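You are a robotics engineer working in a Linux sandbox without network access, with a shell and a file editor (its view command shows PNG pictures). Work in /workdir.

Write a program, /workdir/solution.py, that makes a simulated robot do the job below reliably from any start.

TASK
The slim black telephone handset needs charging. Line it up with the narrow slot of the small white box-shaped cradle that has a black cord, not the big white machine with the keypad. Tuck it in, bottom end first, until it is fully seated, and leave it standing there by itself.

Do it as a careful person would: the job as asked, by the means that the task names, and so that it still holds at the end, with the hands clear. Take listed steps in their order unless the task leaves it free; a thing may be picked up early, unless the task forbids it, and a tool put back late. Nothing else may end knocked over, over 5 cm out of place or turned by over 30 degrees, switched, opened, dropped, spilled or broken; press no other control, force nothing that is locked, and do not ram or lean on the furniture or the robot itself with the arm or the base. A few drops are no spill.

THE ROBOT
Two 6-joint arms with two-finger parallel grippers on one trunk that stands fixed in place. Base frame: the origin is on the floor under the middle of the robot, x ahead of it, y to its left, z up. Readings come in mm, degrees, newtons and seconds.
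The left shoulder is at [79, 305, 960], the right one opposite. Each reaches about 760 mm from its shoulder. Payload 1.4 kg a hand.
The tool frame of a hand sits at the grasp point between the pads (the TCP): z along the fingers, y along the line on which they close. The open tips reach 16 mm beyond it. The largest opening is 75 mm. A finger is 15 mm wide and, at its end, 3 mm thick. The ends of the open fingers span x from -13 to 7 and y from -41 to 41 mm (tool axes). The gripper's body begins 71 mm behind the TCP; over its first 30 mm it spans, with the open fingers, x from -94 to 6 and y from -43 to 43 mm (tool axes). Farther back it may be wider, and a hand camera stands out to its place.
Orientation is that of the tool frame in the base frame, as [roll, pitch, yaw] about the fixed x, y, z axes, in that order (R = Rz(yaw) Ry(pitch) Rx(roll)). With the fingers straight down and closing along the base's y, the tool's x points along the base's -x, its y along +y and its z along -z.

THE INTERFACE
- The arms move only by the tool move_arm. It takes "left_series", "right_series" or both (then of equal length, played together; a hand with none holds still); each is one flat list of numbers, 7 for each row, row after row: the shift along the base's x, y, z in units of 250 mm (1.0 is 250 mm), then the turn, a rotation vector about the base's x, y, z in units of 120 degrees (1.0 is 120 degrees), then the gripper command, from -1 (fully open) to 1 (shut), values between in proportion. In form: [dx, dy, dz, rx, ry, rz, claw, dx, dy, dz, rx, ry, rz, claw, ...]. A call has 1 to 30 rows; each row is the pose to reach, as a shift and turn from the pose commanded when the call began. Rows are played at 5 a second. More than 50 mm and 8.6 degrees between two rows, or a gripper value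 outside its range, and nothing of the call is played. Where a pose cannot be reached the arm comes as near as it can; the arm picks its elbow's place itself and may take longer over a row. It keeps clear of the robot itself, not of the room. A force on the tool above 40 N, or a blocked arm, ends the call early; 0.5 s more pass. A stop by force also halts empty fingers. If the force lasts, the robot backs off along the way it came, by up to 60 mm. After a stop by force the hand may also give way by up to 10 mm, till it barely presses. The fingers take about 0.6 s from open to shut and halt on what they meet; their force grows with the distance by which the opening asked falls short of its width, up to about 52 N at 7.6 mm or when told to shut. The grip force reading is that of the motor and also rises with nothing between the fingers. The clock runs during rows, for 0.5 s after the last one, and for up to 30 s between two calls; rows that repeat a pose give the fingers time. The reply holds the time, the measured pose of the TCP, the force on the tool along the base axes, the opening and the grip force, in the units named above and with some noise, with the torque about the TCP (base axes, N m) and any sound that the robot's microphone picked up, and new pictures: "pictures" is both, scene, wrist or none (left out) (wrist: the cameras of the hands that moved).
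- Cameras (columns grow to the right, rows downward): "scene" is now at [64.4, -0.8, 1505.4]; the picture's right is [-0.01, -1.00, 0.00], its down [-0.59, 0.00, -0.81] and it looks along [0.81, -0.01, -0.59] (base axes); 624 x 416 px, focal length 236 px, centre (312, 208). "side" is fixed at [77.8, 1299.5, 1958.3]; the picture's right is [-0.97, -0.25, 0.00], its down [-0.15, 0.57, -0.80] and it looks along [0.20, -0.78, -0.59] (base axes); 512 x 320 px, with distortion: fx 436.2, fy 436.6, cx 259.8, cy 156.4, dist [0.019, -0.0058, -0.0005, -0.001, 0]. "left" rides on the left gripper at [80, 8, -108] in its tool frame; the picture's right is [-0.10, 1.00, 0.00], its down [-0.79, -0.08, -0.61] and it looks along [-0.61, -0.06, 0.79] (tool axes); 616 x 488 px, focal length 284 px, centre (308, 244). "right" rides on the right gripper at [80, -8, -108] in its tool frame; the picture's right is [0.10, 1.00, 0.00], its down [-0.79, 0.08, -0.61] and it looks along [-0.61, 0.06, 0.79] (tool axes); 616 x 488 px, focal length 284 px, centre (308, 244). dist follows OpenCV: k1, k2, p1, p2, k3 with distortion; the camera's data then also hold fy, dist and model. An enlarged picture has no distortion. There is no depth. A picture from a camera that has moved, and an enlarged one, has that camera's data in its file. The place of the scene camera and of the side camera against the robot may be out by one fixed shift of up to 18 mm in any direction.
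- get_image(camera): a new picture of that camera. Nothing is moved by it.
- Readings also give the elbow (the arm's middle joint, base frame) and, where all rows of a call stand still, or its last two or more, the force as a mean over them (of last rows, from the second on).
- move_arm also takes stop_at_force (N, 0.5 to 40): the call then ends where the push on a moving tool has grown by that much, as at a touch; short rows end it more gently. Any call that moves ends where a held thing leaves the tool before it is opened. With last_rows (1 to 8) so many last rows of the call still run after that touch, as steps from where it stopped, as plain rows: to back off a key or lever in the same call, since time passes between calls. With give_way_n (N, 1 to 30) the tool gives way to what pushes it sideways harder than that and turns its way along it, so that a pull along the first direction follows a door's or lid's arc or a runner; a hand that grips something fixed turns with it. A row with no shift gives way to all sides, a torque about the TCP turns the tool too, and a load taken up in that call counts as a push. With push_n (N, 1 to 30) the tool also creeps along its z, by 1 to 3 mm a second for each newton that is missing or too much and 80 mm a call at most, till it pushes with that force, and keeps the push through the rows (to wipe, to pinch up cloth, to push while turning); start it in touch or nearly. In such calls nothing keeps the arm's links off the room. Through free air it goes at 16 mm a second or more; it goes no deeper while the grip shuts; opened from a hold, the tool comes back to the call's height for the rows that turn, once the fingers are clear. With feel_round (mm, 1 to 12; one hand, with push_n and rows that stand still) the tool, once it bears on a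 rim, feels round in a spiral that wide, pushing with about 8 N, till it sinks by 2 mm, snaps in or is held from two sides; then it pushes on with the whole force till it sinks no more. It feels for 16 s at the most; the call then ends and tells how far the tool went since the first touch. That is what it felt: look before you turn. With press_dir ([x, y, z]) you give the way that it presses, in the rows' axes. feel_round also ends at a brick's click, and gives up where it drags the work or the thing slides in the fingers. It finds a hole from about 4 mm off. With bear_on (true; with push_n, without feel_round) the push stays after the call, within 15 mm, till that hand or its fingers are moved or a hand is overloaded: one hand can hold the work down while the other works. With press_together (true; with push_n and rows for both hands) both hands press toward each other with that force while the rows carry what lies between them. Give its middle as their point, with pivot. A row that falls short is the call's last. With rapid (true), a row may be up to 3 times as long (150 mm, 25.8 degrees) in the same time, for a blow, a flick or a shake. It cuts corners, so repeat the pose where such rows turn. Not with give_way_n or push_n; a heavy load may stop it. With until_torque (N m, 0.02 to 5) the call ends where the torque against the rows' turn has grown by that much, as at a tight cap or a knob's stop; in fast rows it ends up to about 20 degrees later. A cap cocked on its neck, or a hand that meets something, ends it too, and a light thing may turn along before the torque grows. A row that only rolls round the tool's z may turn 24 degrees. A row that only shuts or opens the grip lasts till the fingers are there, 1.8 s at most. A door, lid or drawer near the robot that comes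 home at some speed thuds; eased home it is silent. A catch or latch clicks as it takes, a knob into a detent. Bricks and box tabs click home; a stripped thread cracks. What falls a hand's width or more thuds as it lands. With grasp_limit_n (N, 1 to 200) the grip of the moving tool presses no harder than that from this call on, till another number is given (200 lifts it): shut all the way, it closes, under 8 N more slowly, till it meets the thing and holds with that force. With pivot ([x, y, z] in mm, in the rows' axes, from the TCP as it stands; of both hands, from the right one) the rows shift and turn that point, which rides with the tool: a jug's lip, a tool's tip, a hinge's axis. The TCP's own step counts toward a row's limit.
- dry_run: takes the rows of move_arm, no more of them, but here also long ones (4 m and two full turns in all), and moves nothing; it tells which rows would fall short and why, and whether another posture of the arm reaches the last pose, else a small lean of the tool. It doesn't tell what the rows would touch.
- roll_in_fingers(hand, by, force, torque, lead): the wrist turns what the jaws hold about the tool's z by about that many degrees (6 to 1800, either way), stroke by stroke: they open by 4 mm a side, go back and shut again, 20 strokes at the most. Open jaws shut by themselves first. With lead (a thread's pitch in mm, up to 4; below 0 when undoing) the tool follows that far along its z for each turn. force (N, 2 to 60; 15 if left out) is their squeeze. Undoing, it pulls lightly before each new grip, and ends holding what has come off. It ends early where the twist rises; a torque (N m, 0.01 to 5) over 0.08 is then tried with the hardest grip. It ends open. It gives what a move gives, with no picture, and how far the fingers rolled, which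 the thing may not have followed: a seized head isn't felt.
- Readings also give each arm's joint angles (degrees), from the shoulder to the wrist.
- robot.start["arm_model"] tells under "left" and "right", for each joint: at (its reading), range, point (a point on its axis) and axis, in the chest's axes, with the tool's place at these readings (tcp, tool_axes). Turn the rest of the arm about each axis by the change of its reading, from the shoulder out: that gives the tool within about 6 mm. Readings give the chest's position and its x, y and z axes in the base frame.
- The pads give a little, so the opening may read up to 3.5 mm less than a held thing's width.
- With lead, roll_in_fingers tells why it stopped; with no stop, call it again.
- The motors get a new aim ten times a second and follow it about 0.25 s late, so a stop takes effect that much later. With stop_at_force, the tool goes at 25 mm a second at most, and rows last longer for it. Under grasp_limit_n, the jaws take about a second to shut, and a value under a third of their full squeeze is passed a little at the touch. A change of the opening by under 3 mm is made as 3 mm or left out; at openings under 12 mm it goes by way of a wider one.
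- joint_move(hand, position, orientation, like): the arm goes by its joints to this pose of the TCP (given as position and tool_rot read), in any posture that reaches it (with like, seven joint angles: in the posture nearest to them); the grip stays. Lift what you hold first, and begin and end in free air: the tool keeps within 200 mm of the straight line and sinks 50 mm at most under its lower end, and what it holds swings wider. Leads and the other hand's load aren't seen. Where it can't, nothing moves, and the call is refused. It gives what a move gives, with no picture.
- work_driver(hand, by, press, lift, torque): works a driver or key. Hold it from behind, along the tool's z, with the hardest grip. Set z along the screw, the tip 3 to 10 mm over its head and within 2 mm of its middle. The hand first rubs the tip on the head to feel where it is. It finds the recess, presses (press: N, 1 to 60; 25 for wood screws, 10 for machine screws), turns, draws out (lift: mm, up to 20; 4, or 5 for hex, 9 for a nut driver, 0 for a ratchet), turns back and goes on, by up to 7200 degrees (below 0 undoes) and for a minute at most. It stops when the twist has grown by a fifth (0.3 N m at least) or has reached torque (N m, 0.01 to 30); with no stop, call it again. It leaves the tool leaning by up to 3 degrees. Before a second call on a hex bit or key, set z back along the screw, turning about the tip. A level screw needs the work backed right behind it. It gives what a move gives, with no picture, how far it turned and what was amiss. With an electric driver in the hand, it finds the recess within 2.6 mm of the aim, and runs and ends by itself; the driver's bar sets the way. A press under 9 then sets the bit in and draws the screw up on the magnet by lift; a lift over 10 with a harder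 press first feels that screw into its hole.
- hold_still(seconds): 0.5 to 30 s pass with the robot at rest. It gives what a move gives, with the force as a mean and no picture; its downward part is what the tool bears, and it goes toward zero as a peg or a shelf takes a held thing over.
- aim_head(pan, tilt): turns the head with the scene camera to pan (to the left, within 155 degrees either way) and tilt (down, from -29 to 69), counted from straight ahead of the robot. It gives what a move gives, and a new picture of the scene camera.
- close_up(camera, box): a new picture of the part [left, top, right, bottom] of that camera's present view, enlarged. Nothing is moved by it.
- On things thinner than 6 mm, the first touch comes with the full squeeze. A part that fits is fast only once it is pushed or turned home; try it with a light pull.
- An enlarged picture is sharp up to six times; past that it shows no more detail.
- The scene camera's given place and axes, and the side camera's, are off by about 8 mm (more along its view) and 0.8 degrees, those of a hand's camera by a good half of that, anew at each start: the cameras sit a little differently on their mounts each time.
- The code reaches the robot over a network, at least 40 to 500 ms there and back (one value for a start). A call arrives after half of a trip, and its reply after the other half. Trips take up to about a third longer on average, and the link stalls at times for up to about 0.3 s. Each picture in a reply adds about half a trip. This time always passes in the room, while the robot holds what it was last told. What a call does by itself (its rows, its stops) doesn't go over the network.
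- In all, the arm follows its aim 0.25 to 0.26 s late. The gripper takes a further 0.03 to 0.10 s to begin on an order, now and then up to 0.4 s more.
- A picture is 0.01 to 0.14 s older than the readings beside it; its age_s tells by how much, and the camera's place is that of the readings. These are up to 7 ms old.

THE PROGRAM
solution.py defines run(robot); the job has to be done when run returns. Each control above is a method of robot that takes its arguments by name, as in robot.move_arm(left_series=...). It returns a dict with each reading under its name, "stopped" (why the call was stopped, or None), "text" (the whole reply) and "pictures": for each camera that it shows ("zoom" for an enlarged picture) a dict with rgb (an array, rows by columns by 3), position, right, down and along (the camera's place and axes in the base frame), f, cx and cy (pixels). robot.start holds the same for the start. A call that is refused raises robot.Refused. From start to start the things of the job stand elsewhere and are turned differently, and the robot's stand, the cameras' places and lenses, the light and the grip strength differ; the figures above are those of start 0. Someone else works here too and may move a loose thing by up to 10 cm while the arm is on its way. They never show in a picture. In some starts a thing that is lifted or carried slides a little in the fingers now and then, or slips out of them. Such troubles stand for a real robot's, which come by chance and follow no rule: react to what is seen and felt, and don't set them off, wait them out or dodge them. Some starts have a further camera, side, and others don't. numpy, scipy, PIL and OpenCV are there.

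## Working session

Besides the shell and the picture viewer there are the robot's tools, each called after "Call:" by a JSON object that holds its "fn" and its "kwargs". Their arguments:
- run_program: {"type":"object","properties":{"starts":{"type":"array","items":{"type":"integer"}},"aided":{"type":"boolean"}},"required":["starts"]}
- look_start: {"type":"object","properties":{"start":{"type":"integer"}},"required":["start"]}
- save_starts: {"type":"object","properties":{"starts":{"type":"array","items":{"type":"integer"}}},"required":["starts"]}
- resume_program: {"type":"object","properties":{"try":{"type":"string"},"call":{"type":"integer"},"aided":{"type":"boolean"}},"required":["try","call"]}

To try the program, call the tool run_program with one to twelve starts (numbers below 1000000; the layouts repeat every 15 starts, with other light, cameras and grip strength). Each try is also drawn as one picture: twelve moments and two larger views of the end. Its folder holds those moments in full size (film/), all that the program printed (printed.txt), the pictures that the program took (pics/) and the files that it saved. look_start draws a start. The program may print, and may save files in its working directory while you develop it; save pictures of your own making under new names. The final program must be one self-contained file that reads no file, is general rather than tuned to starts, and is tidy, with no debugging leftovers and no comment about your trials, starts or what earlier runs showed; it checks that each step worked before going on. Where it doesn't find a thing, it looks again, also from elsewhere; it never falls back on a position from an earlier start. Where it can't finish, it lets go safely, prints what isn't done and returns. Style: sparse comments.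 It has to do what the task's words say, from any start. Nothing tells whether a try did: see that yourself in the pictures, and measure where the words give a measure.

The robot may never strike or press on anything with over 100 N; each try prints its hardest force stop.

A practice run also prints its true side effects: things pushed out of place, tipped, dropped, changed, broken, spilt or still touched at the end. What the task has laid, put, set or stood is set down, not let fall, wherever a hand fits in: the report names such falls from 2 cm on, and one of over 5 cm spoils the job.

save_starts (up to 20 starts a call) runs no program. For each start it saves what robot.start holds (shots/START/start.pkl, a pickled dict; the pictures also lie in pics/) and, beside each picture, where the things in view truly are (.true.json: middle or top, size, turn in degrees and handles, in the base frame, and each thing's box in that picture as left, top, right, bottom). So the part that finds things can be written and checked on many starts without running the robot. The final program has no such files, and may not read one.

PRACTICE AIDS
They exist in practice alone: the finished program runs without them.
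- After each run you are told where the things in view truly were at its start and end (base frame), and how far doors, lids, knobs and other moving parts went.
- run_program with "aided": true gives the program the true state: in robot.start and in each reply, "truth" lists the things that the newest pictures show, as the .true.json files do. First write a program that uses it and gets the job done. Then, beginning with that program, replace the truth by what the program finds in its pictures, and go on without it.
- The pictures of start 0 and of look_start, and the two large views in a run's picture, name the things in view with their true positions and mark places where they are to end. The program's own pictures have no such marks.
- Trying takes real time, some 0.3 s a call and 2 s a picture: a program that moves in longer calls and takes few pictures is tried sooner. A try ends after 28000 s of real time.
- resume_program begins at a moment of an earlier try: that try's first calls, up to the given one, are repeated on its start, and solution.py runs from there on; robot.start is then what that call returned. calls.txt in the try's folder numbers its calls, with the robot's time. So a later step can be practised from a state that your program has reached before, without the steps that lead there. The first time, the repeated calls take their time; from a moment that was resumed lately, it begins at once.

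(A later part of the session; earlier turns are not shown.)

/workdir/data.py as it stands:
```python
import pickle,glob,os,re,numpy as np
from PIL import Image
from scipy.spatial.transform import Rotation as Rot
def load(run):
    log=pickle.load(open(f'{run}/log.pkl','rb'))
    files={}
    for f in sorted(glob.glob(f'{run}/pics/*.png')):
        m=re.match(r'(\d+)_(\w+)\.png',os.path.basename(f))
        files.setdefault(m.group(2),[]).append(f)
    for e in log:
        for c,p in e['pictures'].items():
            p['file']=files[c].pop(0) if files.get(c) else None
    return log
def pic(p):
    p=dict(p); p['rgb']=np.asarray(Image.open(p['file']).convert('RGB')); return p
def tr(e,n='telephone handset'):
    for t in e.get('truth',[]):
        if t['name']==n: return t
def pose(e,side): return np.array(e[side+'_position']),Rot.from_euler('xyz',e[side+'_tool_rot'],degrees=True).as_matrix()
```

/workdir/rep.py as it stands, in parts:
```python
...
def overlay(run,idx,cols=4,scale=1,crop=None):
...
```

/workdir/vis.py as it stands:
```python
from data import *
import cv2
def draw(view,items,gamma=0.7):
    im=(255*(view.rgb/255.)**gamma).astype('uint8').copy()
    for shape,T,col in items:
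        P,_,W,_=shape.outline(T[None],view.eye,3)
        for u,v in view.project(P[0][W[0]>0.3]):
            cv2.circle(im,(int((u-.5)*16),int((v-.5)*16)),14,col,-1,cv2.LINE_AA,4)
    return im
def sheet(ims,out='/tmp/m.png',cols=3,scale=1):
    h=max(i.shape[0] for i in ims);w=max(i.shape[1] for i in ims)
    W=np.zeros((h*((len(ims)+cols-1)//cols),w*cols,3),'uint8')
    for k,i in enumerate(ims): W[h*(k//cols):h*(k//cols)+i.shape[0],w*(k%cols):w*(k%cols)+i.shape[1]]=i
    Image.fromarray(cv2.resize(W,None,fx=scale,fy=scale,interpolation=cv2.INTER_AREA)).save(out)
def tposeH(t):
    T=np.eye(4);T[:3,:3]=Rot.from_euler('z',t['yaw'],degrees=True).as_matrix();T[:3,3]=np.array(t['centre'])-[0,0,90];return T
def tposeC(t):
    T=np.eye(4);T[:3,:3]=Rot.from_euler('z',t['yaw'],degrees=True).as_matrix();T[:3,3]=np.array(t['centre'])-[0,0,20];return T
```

Call:
{"fn": "run_program", "kwargs": {"starts": [35,41,42,45,47,52], "aided": true}}

```text
start 35: the program ran to its end; ended at 112 s after 62 calls; force stops 0; side effects: none; picture: runs/010_start35/film.png
truly, at the start (base frame, mm): telephone handset middle [698.0, -158.0, 1005.0], turned 179.0 degrees; phone cradle slot top [600.0, -210.0, 926.0], turned 90.0 degrees; amber tumbler middle [435.0, 180.0, 965.0], turned -2.0 degrees; tissue box middle [530.0, 400.0, 1005.0], turned -88.0 degrees; trail mix pouch middle [530.0, 210.0, 1000.0], turned -35.0 degrees; phone cradle middle [600.0, -210.0, 935.0], turned 0.0 degrees; candy dish cover middle [440.0, 0.0, 945.0], turned -2.0 degrees; phone cradle cord middle [705.0, -284.0, 839.0]; phone cradle plug middle [700.0, -262.0, 800.0], turned 0.0 degrees; cork coaster middle [435.0, 680.0, 919.0], turned 9.0 degrees; end cupboard left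 door middle [409.0, 340.0, 493.0], turned to 0.0 degrees (shut 0.0, open 100.0); glasses case middle [700.0, 170.0, 926.0], turned -80.0 degrees; glasses case lid middle [700.0, 170.0, 952.0], turned to -0.0 degrees (shut 0.0, open 105.0); recipe box middle [560.0, 640.0, 943.0], turned -90.0 degrees; recipe box lid middle [559.0, 640.0, 984.0], turned to -0.0 degrees (shut 0.0, open 105.0)
truly, at the end (base frame, mm): telephone handset middle [604.0, -212.0, 1017.0], turned 180.0 degrees; phone cradle slot top [600.0, -210.0, 926.0], turned 90.0 degrees; tissue box middle [530.0, 400.0, 1005.0], turned -88.0 degrees; trail mix pouch middle [530.0, 210.0, 1000.0], turned -35.0 degrees; amber tumbler middle [435.0, 180.0, 965.0], turned -2.0 degrees; phone cradle middle [600.0, -210.0, 935.0], turned 0.0 degrees; recipe box lid middle [559.0, 640.0, 984.0], turned to -0.0 degrees (shut 0.0, open 105.0); cork coaster middle [435.0, 680.0, 919.0], turned 9.0 degrees; recipe box middle [560.0, 640.0, 943.0], turned -90.0 degrees
truly, parts that move: end cupboard left door turns from 0 (shut) to 100 (open) degrees: 0 at the start, 0 to 0 on the way, 0 at the end; glasses case lid turns from 0 (shut) to 105 (open) degrees: -0 at the start, -0 to -0 on the way, -0 at the end; recipe box lid turns from 0 (shut) to 105 (open) degrees: -0 at the start, -0 to -0 on the way, -0 at the end
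The handset stands in its cradle.

start 41: the program ran to its end; ended at 151 s after 89 calls; force stops 0; side effects: none; picture: runs/010_start41/film.png
truly, at the start (base frame, mm): telephone handset middle [593.0, 154.0, 1005.0], turned 135.0 degrees; phone cradle slot top [550.0, -110.0, 926.0], turned 90.0 degrees; phone cradle middle [550.0, -110.0, 935.0], turned 0.0 degrees; amber tumbler middle [385.0, 280.0, 965.0], turned -2.0 degrees; tissue box middle [480.0, 500.0, 1005.0], turned -88.0 degrees; phone cradle cord middle [655.0, -184.0, 839.0]; trail mix pouch middle [480.0, 310.0, 1000.0], turned -35.0 degrees; phone cradle plug middle [650.0, -162.0, 800.0], turned 0.0 degrees; dog treat bag middle [630.0, -290.0, 615.0], turned -20.0 degrees; cork coaster middle [385.0, 780.0, 919.0], turned 9.0 degrees; recipe box lid middle [509.0, 740.0, 984.0], turned to -0.0 degrees (shut 0.0, open 105.0); candy dish cover middle [390.0, 100.0, 945.0], turned -2.0 degrees; recipe box middle [510.0, 740.0, 943.0], turned -90.0 degrees
truly, at the end (base frame, mm): telephone handset middle [553.0, -111.0, 1017.0], turned 180.0 degrees; phone cradle slot top [551.0, -110.0, 926.0], turned 90.0 degrees; trail mix pouch middle [480.0, 310.0, 1000.0], turned -35.0 degrees; amber tumbler middle [385.0, 280.0, 965.0], turned -2.0 degrees; tissue box middle [480.0, 500.0, 1005.0], turned -88.0 degrees; candy dish cover middle [390.0, 100.0, 945.0], turned -2.0 degrees; glasses case lid middle [650.0, 270.0, 952.0], turned to -0.0 degrees (shut 0.0, open 105.0); stud finder middle [690.0, 470.0, 1000.0], turned -60.0 degrees; glasses case middle [650.0, 270.0, 926.0], turned -80.0 degrees; phone cradle middle [551.0, -110.0, 935.0], turned 0.0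 degrees; recipe box lid middle [509.0, 740.0, 984.0], turned to -0.0 degrees (shut 0.0, open 105.0)
truly, parts that move: recipe box lid turns from 0 (shut) to 105 (open) degrees: -0 at the start, -0 to -0 on the way, -0 at the end; card index box lid turns from 0 (shut) to 105 (open) degrees: -0 at the start, -0 to -0 on the way, -0 at the end; glasses case lid turns from 0 (shut) to 105 (open) degrees: -0 at the start, -0 to -0 on the way, -0 at the end; blind vane turns from -15 (shut) to 60 (open) degrees: 0 at the start, 0 to 0 on the way, 0 at the end; blind vane turns from -15 (shut) to 60 (open) degrees: 0 at the start, 0 to 0 on the way, 0 at the end
The handset stands in its cradle.

start 42: the program ran to its end; ended at 106 s after 60 calls; force stops 0; side effects: none; picture: runs/010_start42/film.png
truly, at the start (base frame, mm): telephone handset middle [437.0, -73.0, 1005.0], turned 78.0 degrees; phone cradle slot top [550.0, -110.0, 926.0], turned 90.0 degrees; phone cradle middle [550.0, -110.0, 935.0], turned 0.0 degrees; amber tumbler middle [385.0, 280.0, 965.0], turned -2.0 degrees; tissue box middle [480.0, 500.0, 1005.0], turned -88.0 degrees; phone cradle cord middle [655.0, -184.0, 839.0]; trail mix pouch middle [480.0, 310.0, 1000.0], turned -35.0 degrees; dog treat bag middle [630.0, -290.0, 615.0], turned -20.0 degrees; cork coaster middle [385.0, 780.0, 919.0], turned 9.0 degrees; recipe box lid middle [509.0, 740.0, 984.0], turned to -0.0 degrees (shut 0.0, open 105.0); recipe box middle [510.0, 740.0, 943.0], turned -90.0 degrees; candy dish cover middle [390.0, 100.0, 945.0], turned -2.0 degrees
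truly, at the end (base frame, mm): telephone handset middle [554.0, -109.0, 1017.0], turned 0.0 degrees; phone cradle slot top [550.0, -110.0, 926.0], turned 90.0 degrees; trail mix pouch middle [480.0, 310.0, 1000.0], turned -35.0 degrees; amber tumbler middle [385.0, 280.0, 965.0], turned -2.0 degrees; tissue box middle [480.0, 500.0, 1005.0], turned -88.0 degrees; candy dish cover middle [390.0, 100.0, 945.0], turned -2.0 degrees; stud finder middle [690.0, 470.0, 1000.0], turned -60.0 degrees; glasses case lid middle [650.0, 270.0, 952.0], turned to -0.0 degrees (shut 0.0, open 105.0); phone cradle middle [550.0, -110.0, 935.0], turned 0.0 degrees; glasses case middle [650.0, 270.0, 926.0], turned -80.0 degrees
truly, parts that move: recipe box lid turns from 0 (shut) to 105 (open) degrees: -0 at the start, -0 to -0 on the way, -0 at the end; glasses case lid turns from 0 (shut) to 105 (open) degrees: -0 at the start, -0 to -0 on the way, -0 at the end
The handset stands in its cradle.

start 45: the program ran to its end; ended at 61 s after 42 calls; force stops 0; side effects: none; picture: runs/010_start45/film.png
truly, at the start (base frame, mm): telephone handset middle [527.0, -73.0, 1005.0], turned -137.0 degrees; phone cradle slot top [600.0, -160.0, 926.0], turned 90.0 degrees; amber tumbler middle [435.0, 230.0, 965.0], turned -2.0 degrees; phone cradle middle [600.0, -160.0, 935.0], turned 0.0 degrees; tissue box middle [530.0, 450.0, 1005.0], turned -88.0 degrees; trail mix pouch middle [530.0, 260.0, 1000.0], turned -35.0 degrees; phone cradle cord middle [705.0, -234.0, 839.0]; phone cradle plug middle [700.0, -212.0, 800.0], turned 0.0 degrees; candy dish cover middle [440.0, 50.0, 945.0], turned -2.0 degrees; dog treat bag middle [680.0, -340.0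, 615.0], turned -20.0 degrees; end cupboard left door middle [409.0, 390.0, 493.0], turned to 0.0 degrees (shut 0.0, open 100.0); recipe box middle [560.0, 690.0, 943.0], turned -90.0 degrees; recipe box lid middle [559.0, 690.0, 984.0], turned to -0.0 degrees (shut 0.0, open 105.0); glasses case middle [700.0, 220.0, 926.0], turned -80.0 degrees; glasses case lid middle [700.0, 220.0, 952.0], turned to -0.0 degrees (shut 0.0, open 105.0)
truly, at the end (base frame, mm): telephone handset middle [652.0, -78.0, 929.0], turned -149.0 degrees; phone cradle slot top [600.0, -161.0, 926.0], turned 90.0 degrees; amber tumbler middle [435.0, 230.0, 965.0], turned -2.0 degrees; tissue box middle [530.0, 450.0, 1005.0], turned -88.0 degrees; trail mix pouch middle [530.0, 260.0, 1000.0], turned -35.0 degrees; candy dish cover middle [440.0, 50.0, 945.0], turned -2.0 degrees; end cupboard left door middle [409.0, 390.0, 493.0], turned to 0.0 degrees (shut 0.0, open 100.0); recipe box middle [560.0, 690.0, 943.0], turned -90.0 degrees; recipe box lid middle [559.0, 690.0, 984.0], turned to -0.0 degrees (shut 0.0, open 105.0); phone cradle middle [600.0, -161.0, 935.0], turned 0.0 degrees; glasses case middle [700.0, 220.0, 926.0], turned -80.0 degrees; glasses case lid middle [700.0, 220.0, 952.0], turned to -0.0 degrees (shut 0.0, open 105.0)
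truly, parts that move: end cupboard left door turns from 0 (shut) to 100 (open) degrees: 0 at the start, 0 to 0 on the way, 0 at the end; recipe box lid turns from 0 (shut) to 105 (open) degrees: -0 at the start, -0 to -0 on the way, -0 at the end; glasses case lid turns from 0 (shut) to 105 (open) degrees: -0 at the start, -0 to -0 on the way, -0 at the end
Setback: the handset slipped out of the fingers.
Setback: the handset isn't in sight.
Setback: the handset isn't in sight.
Setback: the handset isn't in sight.
Not done: the handset isn't seated in its cradle.

start 47: the program ran to its end; ended at 149 s after 102 calls; force stops 0; side effects: none; picture: runs/010_start47/film.png
truly, at the start (base frame, mm): telephone handset middle [621.0, 118.0, 1005.0], turned -22.0 degrees; phone cradle slot top [550.0, -60.0, 926.0], turned 90.0 degrees; amber tumbler middle [385.0, 330.0, 965.0], turned -2.0 degrees; trail mix pouch middle [480.0, 360.0, 1000.0], turned -35.0 degrees; tissue box middle [480.0, 550.0, 1005.0], turned -88.0 degrees; phone cradle middle [550.0, -60.0, 935.0], turned 0.0 degrees; phone cradle cord middle [655.0, -134.0, 839.0]; phone cradle plug middle [650.0, -112.0, 800.0], turned 0.0 degrees; candy dish cover middle [390.0, 150.0, 945.0], turned -2.0 degrees; dog treat bag middle [630.0, -240.0, 615.0], turned -20.0 degrees; cork coaster middle [385.0, 830.0, 919.0], turned 9.0 degrees; recipe box lid middle [509.0, 790.0, 984.0], turned to -0.0 degrees (shut 0.0, open 105.0); glasses case lid middle [650.0, 320.0, 952.0], turned to -0.0 degrees (shut 0.0, open 105.0); recipe box middle [510.0, 790.0, 943.0], turned -90.0 degrees; glasses case middle [650.0, 320.0, 926.0], turned -80.0 degrees
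truly, at the end (base frame, mm): telephone handset middle [552.0, -61.0, 1017.0], turned 1.0 degrees; phone cradle slot top [550.0, -60.0, 926.0], turned 90.0 degrees; trail mix pouch middle [480.0, 360.0, 1000.0], turned -35.0 degrees; amber tumbler middle [385.0, 330.0, 965.0], turned -2.0 degrees; tissue box middle [480.0, 550.0, 1005.0], turned -88.0 degrees; candy dish cover middle [390.0, 150.0, 945.0], turned -2.0 degrees; glasses case lid middle [650.0, 320.0, 952.0], turned to -0.0 degrees (shut 0.0, open 105.0); glasses case middle [650.0, 320.0, 926.0], turned -80.0 degrees; stud finder middle [690.0, 520.0, 1000.0], turned -60.0 degrees
truly, parts that move: recipe box lid turns from 0 (shut) to 105 (open) degrees: -0 at the start, -0 to -0 on the way, -0 at the end; glasses case lid turns from 0 (shut) to 105 (open) degrees: -0 at the start, -0 to -0 on the way, -0 at the end; blind vane turns from -15 (shut) to 60 (open) degrees: 0 at the start, 0 to 0 on the way, 0 at the end; blind vane turns from -15 (shut) to 60 (open) degrees: 0 at the start, 0 to 0 on the way, 0 at the end; blind vane turns from -15 (shut) to 60 (open) degrees: 0 at the start, 0 to 0 on the way, 0 at the end; blind vane turns from -15 (shut) to 60 (open) degrees: 0 at the start, 0 to 0 on the way, 0 at the end
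The handset stands in its cradle.

start 52: the program ran to its end; ended at 193 s after 105 calls; force stops 0; side effects: none; picture: runs/010_start52/film.png
truly, at the start (base frame, mm): telephone handset middle [534.0, 158.0, 1005.0], turned 81.0 degrees; phone cradle slot top [550.0, -110.0, 926.0], turned 90.0 degrees; amber tumbler middle [385.0, 280.0, 965.0], turned -2.0 degrees; phone cradle middle [550.0, -110.0, 935.0], turned 0.0 degrees; tissue box middle [480.0, 500.0, 1005.0], turned -88.0 degrees; trail mix pouch middle [480.0, 310.0, 1000.0], turned -35.0 degrees; phone cradle cord middle [655.0, -184.0, 839.0]; phone cradle plug middle [650.0, -162.0, 800.0], turned 0.0 degrees; dog treat bag middle [630.0, -290.0, 615.0], turned -20.0 degrees; cork coaster middle [385.0, 780.0, 919.0], turned 9.0 degrees; recipe box lid middle [509.0, 740.0, 984.0], turned to -0.0 degrees (shut 0.0, open 105.0); candy dish cover middle [390.0, 100.0, 945.0], turned -2.0 degrees; recipe box middle [510.0, 740.0, 943.0], turned -90.0 degrees
truly, at the end (base frame, mm): telephone handset middle [545.0, 159.0, 1005.0], turned 89.0 degrees; phone cradle slot top [550.0, -110.0, 926.0], turned 90.0 degrees; trail mix pouch middle [480.0, 310.0, 1000.0], turned -35.0 degrees; amber tumbler middle [385.0, 280.0, 965.0], turned -2.0 degrees; tissue box middle [480.0, 500.0, 1005.0], turned -88.0 degrees; candy dish cover middle [390.0, 100.0, 945.0], turned -2.0 degrees; phone cradle middle [550.0, -110.0, 935.0], turned 0.0 degrees; glasses case lid middle [650.0, 270.0, 952.0], turned to -0.0 degrees (shut 0.0, open 105.0); toy flower middle [800.0, 238.0, 1043.0], turned -60.0 degrees; glasses case middle [650.0, 270.0, 926.0], turned -80.0 degrees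; mints pouch middle [845.0, 170.0, 1019.0], turned -90.0 degrees; stud finder middle [690.0, 470.0, 1000.0], turned -60.0 degrees; odds basket middle [820.0, 200.0, 975.0], turned -90.0 degrees; recipe box lid middle [509.0, 740.0, 984.0], turned to -0.0 degrees (shut 0.0, open 105.0)
truly, parts that move: recipe box lid turns from 0 (shut) to 105 (open) degrees: -0 at the start, -0 to -0 on the way, -0 at the end; glasses case lid turns from 0 (shut) to 105 (open) degrees: -0 at the start, -0 to -0 on the way, -0 at the end
Setback: the handset isn't where it was.
Setback: the handset has been moved.
Setback: the cradle isn't where it was.
Setback: the handset slipped out of the fingers.
Not done: the handset isn't seated in its cradle.
```

```bash
cd /workdir; python3 rep.py runs/010_start45 m 5 30 | cut -c1-170; python3 rep.py runs/010_start52 | cut -c1-170
```

```text
5 locate scene False <604.2 -155.0 903.4 y-0 t0.6,-0.2> 0.92 0.79 
5 survey <521.3 -65.4 915.0 y-138 t0.0,0.0> <593.4 -152.1 915.0 y-0 t0.0,0.0>  TRUE H[527.0, -73.0, 1005.0] y-137.0 C[600.0, -160.0, 935.0] y0.0
5 plan right [0.00 180.00 27.58 30.00] 
  6 t11 r d[ -0.8  -0.  112.6] w[-0.   0.8  0. ] n6 -> [ 397.9 -300.1  999. ] g75.1 
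6 move right [-1.5 -0.3 -1. ] 0.45 [ 0.2 25.2 69.3 85.4 90.4 -0.2] [2.  6.4 5.  6.2 3.5 3. ] 
  7 t13 r d[ -1.4   0.1 211.5] w[  0.9 -52.4  -0.6] n10 -> [ 397.5 -298.7 1206.7] g75.1 
7 move right [-0.4  1.4  6.7] 0.11 [ 0.1 -6.3 67.9 67.3 89.8  0.3] [2.1 6.  5.  6.1 3.3 2.8] 
  8 t16 r d[ 47.7 168.6 -48.2] w[-4.7 12.4 42.8] n9 -> [ 445.1 -132.8 1164.7] g75.1 
8 move right [-2.  -0.3 -5.3] 1.25 [ 19.6  24.7  33.6  84.3  75.8 -17.6] [2.1 7.3 5.  7.3 3.3 2.8] 
  9 t17 r d[  2.7  -2.7 -17.2] w[ 0.8 -2.1 -0.4] n5 -> [ 447.9 -133.  1141. ] g75.1 
9 move right [ 0.8 -0.5  1. ] 0.33 [ 19.3  16.9  52.8  71.8  75.4 -17.7] [1.8 6.3 3.5 5.7 3.3 2.8] 
11 locate right True <552.2 -38.9 890.8 y-131 t4.3,-2.5> 0.95 0.98 
  12 t22 r d[ 62.6  54.8 -81.7] w[ 12.8 -12.7  -0.2] n13 -> [ 511.5  -80.1 1066. ] g75.1 
12 move right [ 1.6  1.8 -3.8] 0.53 [ 20.9  11.5  90.1  20.6  71.6 -10.8] [1.5 5.1 3.5 5.7 3.3 2.4] 
  13 t23 r d[-2.2 -5.1 12.3] w[ 0.  -1.8 -0. ] n2 -> [ 509.2  -83.6 1069.7] g75.1 
13 move right [-0.7 -1.7 -0.1] 0.74 [ 20.6  10.5  90.9  20.4  71.6 -11.2] [1.2 4.7 3.5 5.7 3.3 2.2] 
14 refit <534.8 -58.5 904.6 y-140 t-0.5,1.8> 0.84 0.97  TRUE H[527.0, -73.0, 1005.0] y-137.0
  15 t25 r d[ 32.7  28.3 -38.7] w[-0.1  0.4 -0.5] n5 -> [ 537.3  -59.2 1037.9] g75.1 
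15 move right [-1.7 -1.9  3.3] 0.16 [ 22.5  18.   89.1  14.   73.5 -10.3] [1.2 6.2 4.8 5.7 2.6 2.5] 
  16 t26 r d[-2.2  1.9 -6.6] w[-0.1  1.8  0.7] n2 -> [ 539.6  -55.9 1037. ] g75.1 
16 move right [0.6 1.4 2.4] 0.56 [22.5 19.1 87.6 14.7 72.9 -9.9] [1.2 6.2 4.8 5.1 2.3 2.5] 
17 refit <545.1 -39.8 912.3 y-140 t7.2,-3.5> 0.87 0.96  TRUE H[530.0, -70.0, 1006.0] y-137.0
  18 t29 r d[0. 0. 0.] w[0. 0. 0.] n5 -> [ 539.8  -55.7 1037.5] g27.5 
  19 t31 r d[ -9.8 -12.3  85. ] w[-0.3 -0.3  0. ] n8 -> [ 526.1  -66.5 1103.1] g27.5 
19 move right [ -2.6  -0.7 -19.4] 0.71 [ 21.9  19.   70.5  34.9  72.4 -10.2] [1.4 6.2 4.8 5.1 2.3 2.5] 
  20 t32 r d[ 1.8  0.4 33.6] w[ 2.  -4.8  0.1] n2 -> [ 530.1  -65.4 1134.1] g0.0 stopped in row 2 (right hand): the held thing left the tool; the commanded pose is now th
20 move right [ 1.4  0.4 11.6] 0.28 [ 21.8  17.9  68.2  33.7  72.4 -10.5] [1.4 5.6 4.8 4.4 2.3 2.5] 
20 setback the handset slipped out of the fingers 
  21 t34 r d[0. 0. 0.] w[0. 0. 0.] n5 -> [ 529.5  -65.1 1133.4] g75.1 
  22 t37 r d[-43.1 -37.6  42.3] w[-0.3  0.8 -0. ] n8 -> [ 490.6  -99.7 1168.1] g75.1 
22 move right [  2.    2.2 -10.3] 0.22 [ 19.1  10.7  67.6  43.5  70.1 -11.7] [1.4 5.6 4.8 4.6 2.3 2.5] 
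  23 t38 r d[-17.1 -18.5  61.7] w[-0.3  1.1 -0. ] n5 -> [ 469.2 -119.9 1238.8] g75.1 
23 move right [ 0.8 -0.1  0.7] 0.02 [ 17.1  17.7  38.2  66.   68.6 -12.8] [1.4 5.5 4.8 4.6 2.3 2.5] 
  24 t41 r d[-133.8 -258.   -39.4] w[ -3.8   9.9 -41.8] n10 -> [ 339.5 -382.9 1199.2] g75.1 
24 move right [-0.5 -2.9 -0.8] 0.17 [-24.9 -12.8  73.3  72.5  70.8 -17. ] [1.4 5.9 4.7 4.6 2.3 2.5] 
28 locate scene True <371.2 -229.3 889.4 y-7 t0.5,-0.7> 0.44 0.70 
29 locate scene True <732.5 482.0 907.3 y35 t0.0,0.4> 0.56 0.89 
30 locate scene True <869.6 38.3 902.5 y135 t2.1,0.3> 0.46 0.54 
30 setback the handset isn't in sight 
end clock 55.4
4 locate scene True <549.4 165.9 897.3 y87 t-0.9,0.9> 0.96 0.99 
5 locate scene False <566.4 -102.1 902.7 y0 t-0.0,-0.4> 0.96 0.91 
5 survey <534.6 160.8 915.0 y87 t0.0,0.0> <555.7 -100.1 915.0 y0 t0.0,0.0>  TRUE H[534.0, 158.0, 1005.0] y81.0 C[550.0, -110.0, 935.0] y0.0
5 plan right [0.00 0.00 25.58 0.00] 
11 locate right True <539.5 156.9 920.5 y70 t-6.2,4.5> 0.91 0.91 
15 refit <546.3 177.5 920.8 y88 t2.3,1.6> 0.72 0.46  TRUE H[534.0, 158.0, 1005.0] y81.0
15 setback the handset isn't where it was 
22 locate scene True <548.4 165.7 899.0 y82 t-0.8,0.6> 0.96 0.99 
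23 locate scene False <566.2 -102.2 902.9 y0 t-0.2,-0.4> 0.96 0.92 
23 survey <535.1 161.1 915.0 y82 t0.0,0.0> <555.7 -100.2 915.0 y0 t0.0,0.0>  TRUE H[534.0, 158.0, 1005.0] y81.0 C[550.0, -110.0, 935.0] y0.0
23 plan right [0.00 0.00 26.19 5.00] 
27 locate right True <569.1 242.9 912.0 y86 t3.3,0.6> 0.90 0.91 
27 setback the handset has been moved 
32 locate scene True <548.5 165.8 898.3 y88 t-0.5,0.3> 0.94 0.99 
33 locate scene False <566.3 -102.2 902.8 y0 t-0.1,-0.3> 0.96 0.92 
33 survey <534.6 160.9 915.0 y88 t0.0,0.0> <555.7 -100.2 915.0 y0 t0.0,0.0>  TRUE H[534.0, 158.0, 1005.0] y81.0 C[550.0, -110.0, 935.0] y0.0
33 plan right [0.00 0.00 24.32 0.00] 
37 locate right True <541.2 158.0 919.1 y65 t1.3,1.3> 0.95 0.90 
39 refit <525.2 148.1 917.6 y86 t1.2,2.5> 0.89 0.90  TRUE H[534.0, 158.0, 1005.0] y81.0
41 refit <530.0 134.8 916.3 y88 t-6.3,0.5> 0.98 0.94  TRUE H[534.0, 158.0, 1005.0] y81.0
45 stations [110.  25. 490.  32.] [145.  21. 560.   0.] 17.97 24.93 35.00 
50 locate left False <558.3 -115.6 918.4 y0 t0.7,-0.9> 0.96 0.47 
51 locate left False <558.3 -115.6 918.4 y0 t0.5,-1.0> 0.96 0.52 
51 rough <558.3 -115.6 918.4 y0 t0.5,-1.0> <573.0 -134.2 994.6 y3 t-5.6,4.4> 0.87 
54 cradle_view left <558.0 -114.8 918.8 y1 t0.7,-0.8> 0.95 
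58 locate left False <558.9 -121.9 930.2 y1 t-1.5,-0.5> 0.97 0.38 
59 locate left False <649.8 -187.1 911.8 y9 t0.4,8.2> 0.44 0.51 
60 locate left False <642.7 -188.1 907.7 y100 t-5.6,16.8> 0.49 0.48 
61 locate left False <615.0 -302.8 879.8 y-139 t-7.6,-5.8> 0.49 0.99 
62 locate left False <602.6 -281.8 894.5 y132 t-4.6,-4.8> 0.47 0.99 
63 locate left False <548.6 -241.4 913.6 y-140 t-7.8,-5.5> 0.51 0.98 
63 setback the cradle isn't where it was 
89 locate scene True <553.7 163.3 900.4 y89 t-0.6,0.1> 0.95 1.00 
90 locate scene False <566.2 -102.2 902.9 y0 t-0.1,-0.4> 0.95 0.92 
90 survey <541.4 159.1 915.0 y89 t0.0,0.0> <555.7 -100.2 915.0 y0 t0.0,0.0>  TRUE H[541.0, 156.0, 1005.0] y89.0 C[550.0, -110.0, 935.0] y0.0
90 plan right [0.00 0.00 19.80 0.00] 
94 locate right True <550.9 159.0 918.3 y71 t-3.1,2.9> 0.91 0.89 
97 refit <528.9 164.6 923.4 y90 t3.7,3.3> 0.85 0.86  TRUE H[541.0, 156.0, 1005.0] y89.0
100 refit <534.4 155.3 922.9 y88 t1.0,2.0> 1.00 1.00  TRUE H[541.0, 156.0, 1005.0] y89.0
102 setback the handset slipped out of the fingers 
end clock 193.3
```

View /workdir/runs/010_start45/film.png

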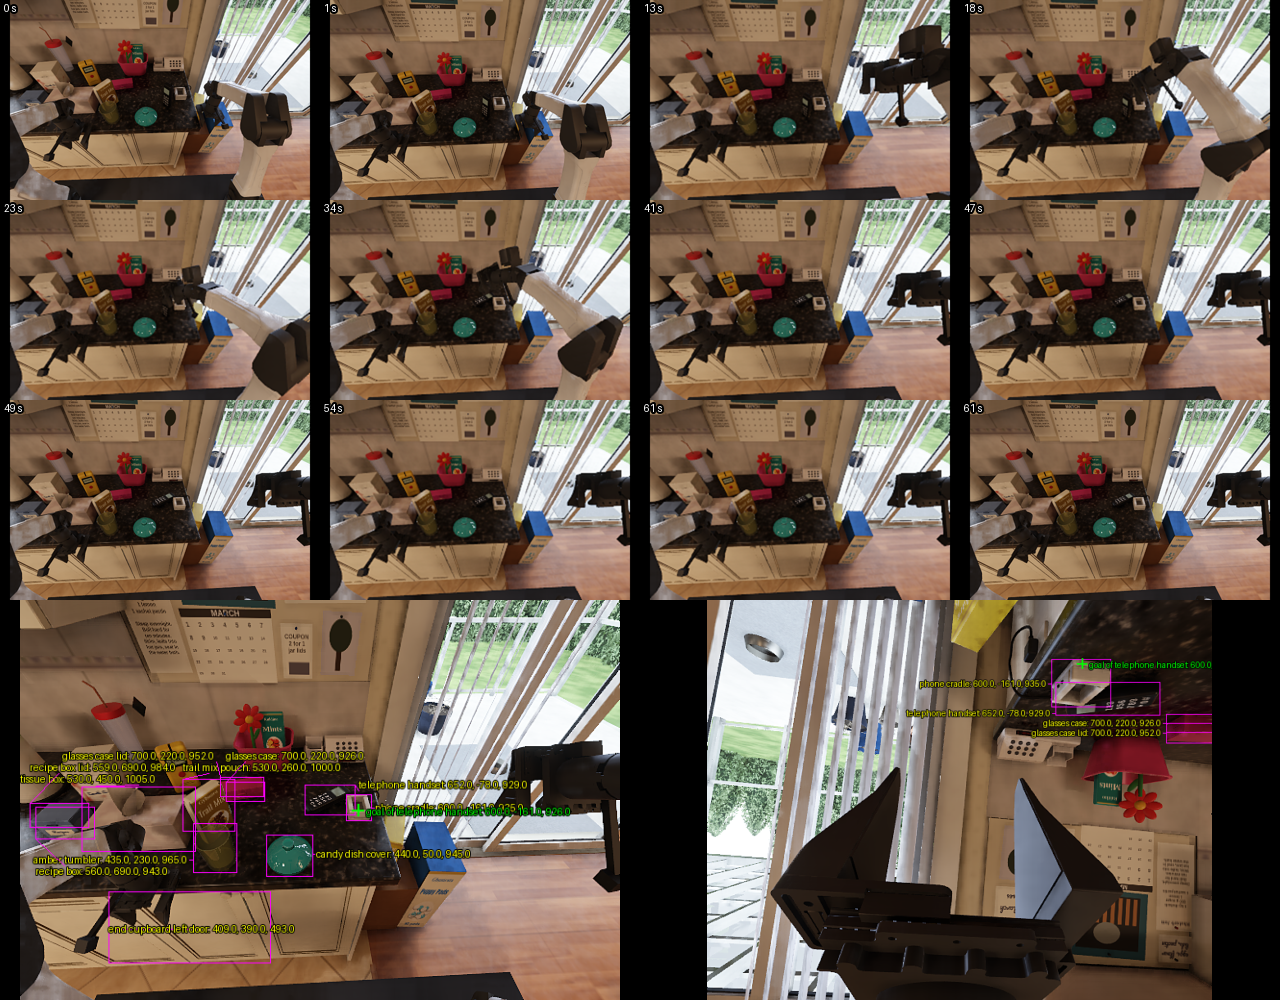

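```bash
cd /workdir && python3 -c "
import rep
rep.overlay('runs/010_start45',[10,11,14,17],cols=4,scale=.8)
import shutil; shutil.copy('/tmp/m.png','/tmp/m1.png')
rep.overlay('runs/010_start52',[10,11,15,27,39,41,97,100,50,58,57,94],cols=4,scale=.8)"; python3 rep.py runs/010_start52 m 94 105 | cut -c1-170
```

```text
94 locate right True <550.9 159.0 918.3 y71 t-3.1,2.9> 0.91 0.89 
  95 t177 r d[ 94.4 174.  -44.3] w[34.8 -4.7 19.8] n21 -> [ 555.1  114.1 1102.5] g74.9 
95 move right [-1.8 -2.5  5. ] 0.82 [26.7 51.4 47.4 -8.6 27.6  0.4] [1.5 5.7 4.5 3.9 4.2 5.8] 
  96 t178 r d[ 2.7  2.5 -5. ] w[ 0.1 -1.8  0.4] n2 -> [ 558.   115.9 1100.5] g74.9 
96 move right [ 1.1 -0.7  3. ] 0.59 [ 26.7  52.4  46.8 -10.4  27.2  -0.3] [1.5 5.7 4.5 3.9 4.2 5.4] 
97 refit <528.9 164.6 923.4 y90 t3.7,3.3> 0.85 0.86  TRUE H[541.0, 156.0, 1005.0] y89.0
  98 t180 r d[-21.   39.7 -54.1] w[-1.   3.3 -1.1] n6 -> [ 535.6  156.7 1047.1] g74.9 
98 move right [-0.7  0.5 -5.8] 0.29 [ 31.5  53.2  56.1 -18.5  32.2   0.6] [1.5 5.7 4.3 3.9 4.2 4.5] 
  99 t181 r d[ 2.8 -3.7 24.4] w[ 1.4 -3.9 -0.2] n2 -> [ 538.6  155.9 1051.2] g74.9 
99 move right [ 2.3 -0.3 -1.7] 0.64 [ 31.4  53.1  55.9 -18.9  32.5  -0.8] [1.5 6.  4.4 3.9 4.2 3.3] 
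100 refit <534.4 155.3 922.9 y88 t1.0,2.0> 1.00 1.00  TRUE H[541.0, 156.0, 1005.0] y89.0
  101 t184 r d[0. 0. 0.] w[0. 0. 0.] n5 -> [ 538.3  156.4 1053.1] g27.7 
  102 t186 r d[ -0.3 -13.5  70.1] w[-1.   1.7  0.8] n8 -> [ 536.5  145.4 1124.4] g0.0 stopped in row 7 (right hand): the held thing left the tool; the commanded pose is n
102 move right [ -1.5   4.  -13.7] 0.57 [30.4 52.8 39.3 -1.3 31.  -0.5] [1.5 5.7 4.4 5.5 4.  3.3] 
102 setback the handset slipped out of the fingers 
  103 t189 r d[0. 0. 0.] w[0. 0. 0.] n5 -> [ 535.9  146.2 1124.2] g74.9 
  104 t191 r d[ -4.3 -56.8  56.3] w[ 0.5 -1.  -0. ] n8 -> [ 535.6   91.8 1171.2] g74.9 
104 move right [0.1 0.6 2. ] 0.65 [25.5 45.4 42.   3.1 26.4 -0.5] [1.5 5.  4.4 5.5 4.  3.3] 
  105 t193 r d[-11.8 -34.3  65.3] w[ 0.6  0.9 -0.5] n7 -> [ 523.6   56.5 1242.8] g74.9 
105 move right [-11.5  -5.3   1.6] 12.87 [22.4 50.3 15.9 22.2 24.   1.4] [1.5 5.  5.2 5.5 4.  2.6] 
end clock 193.3
```

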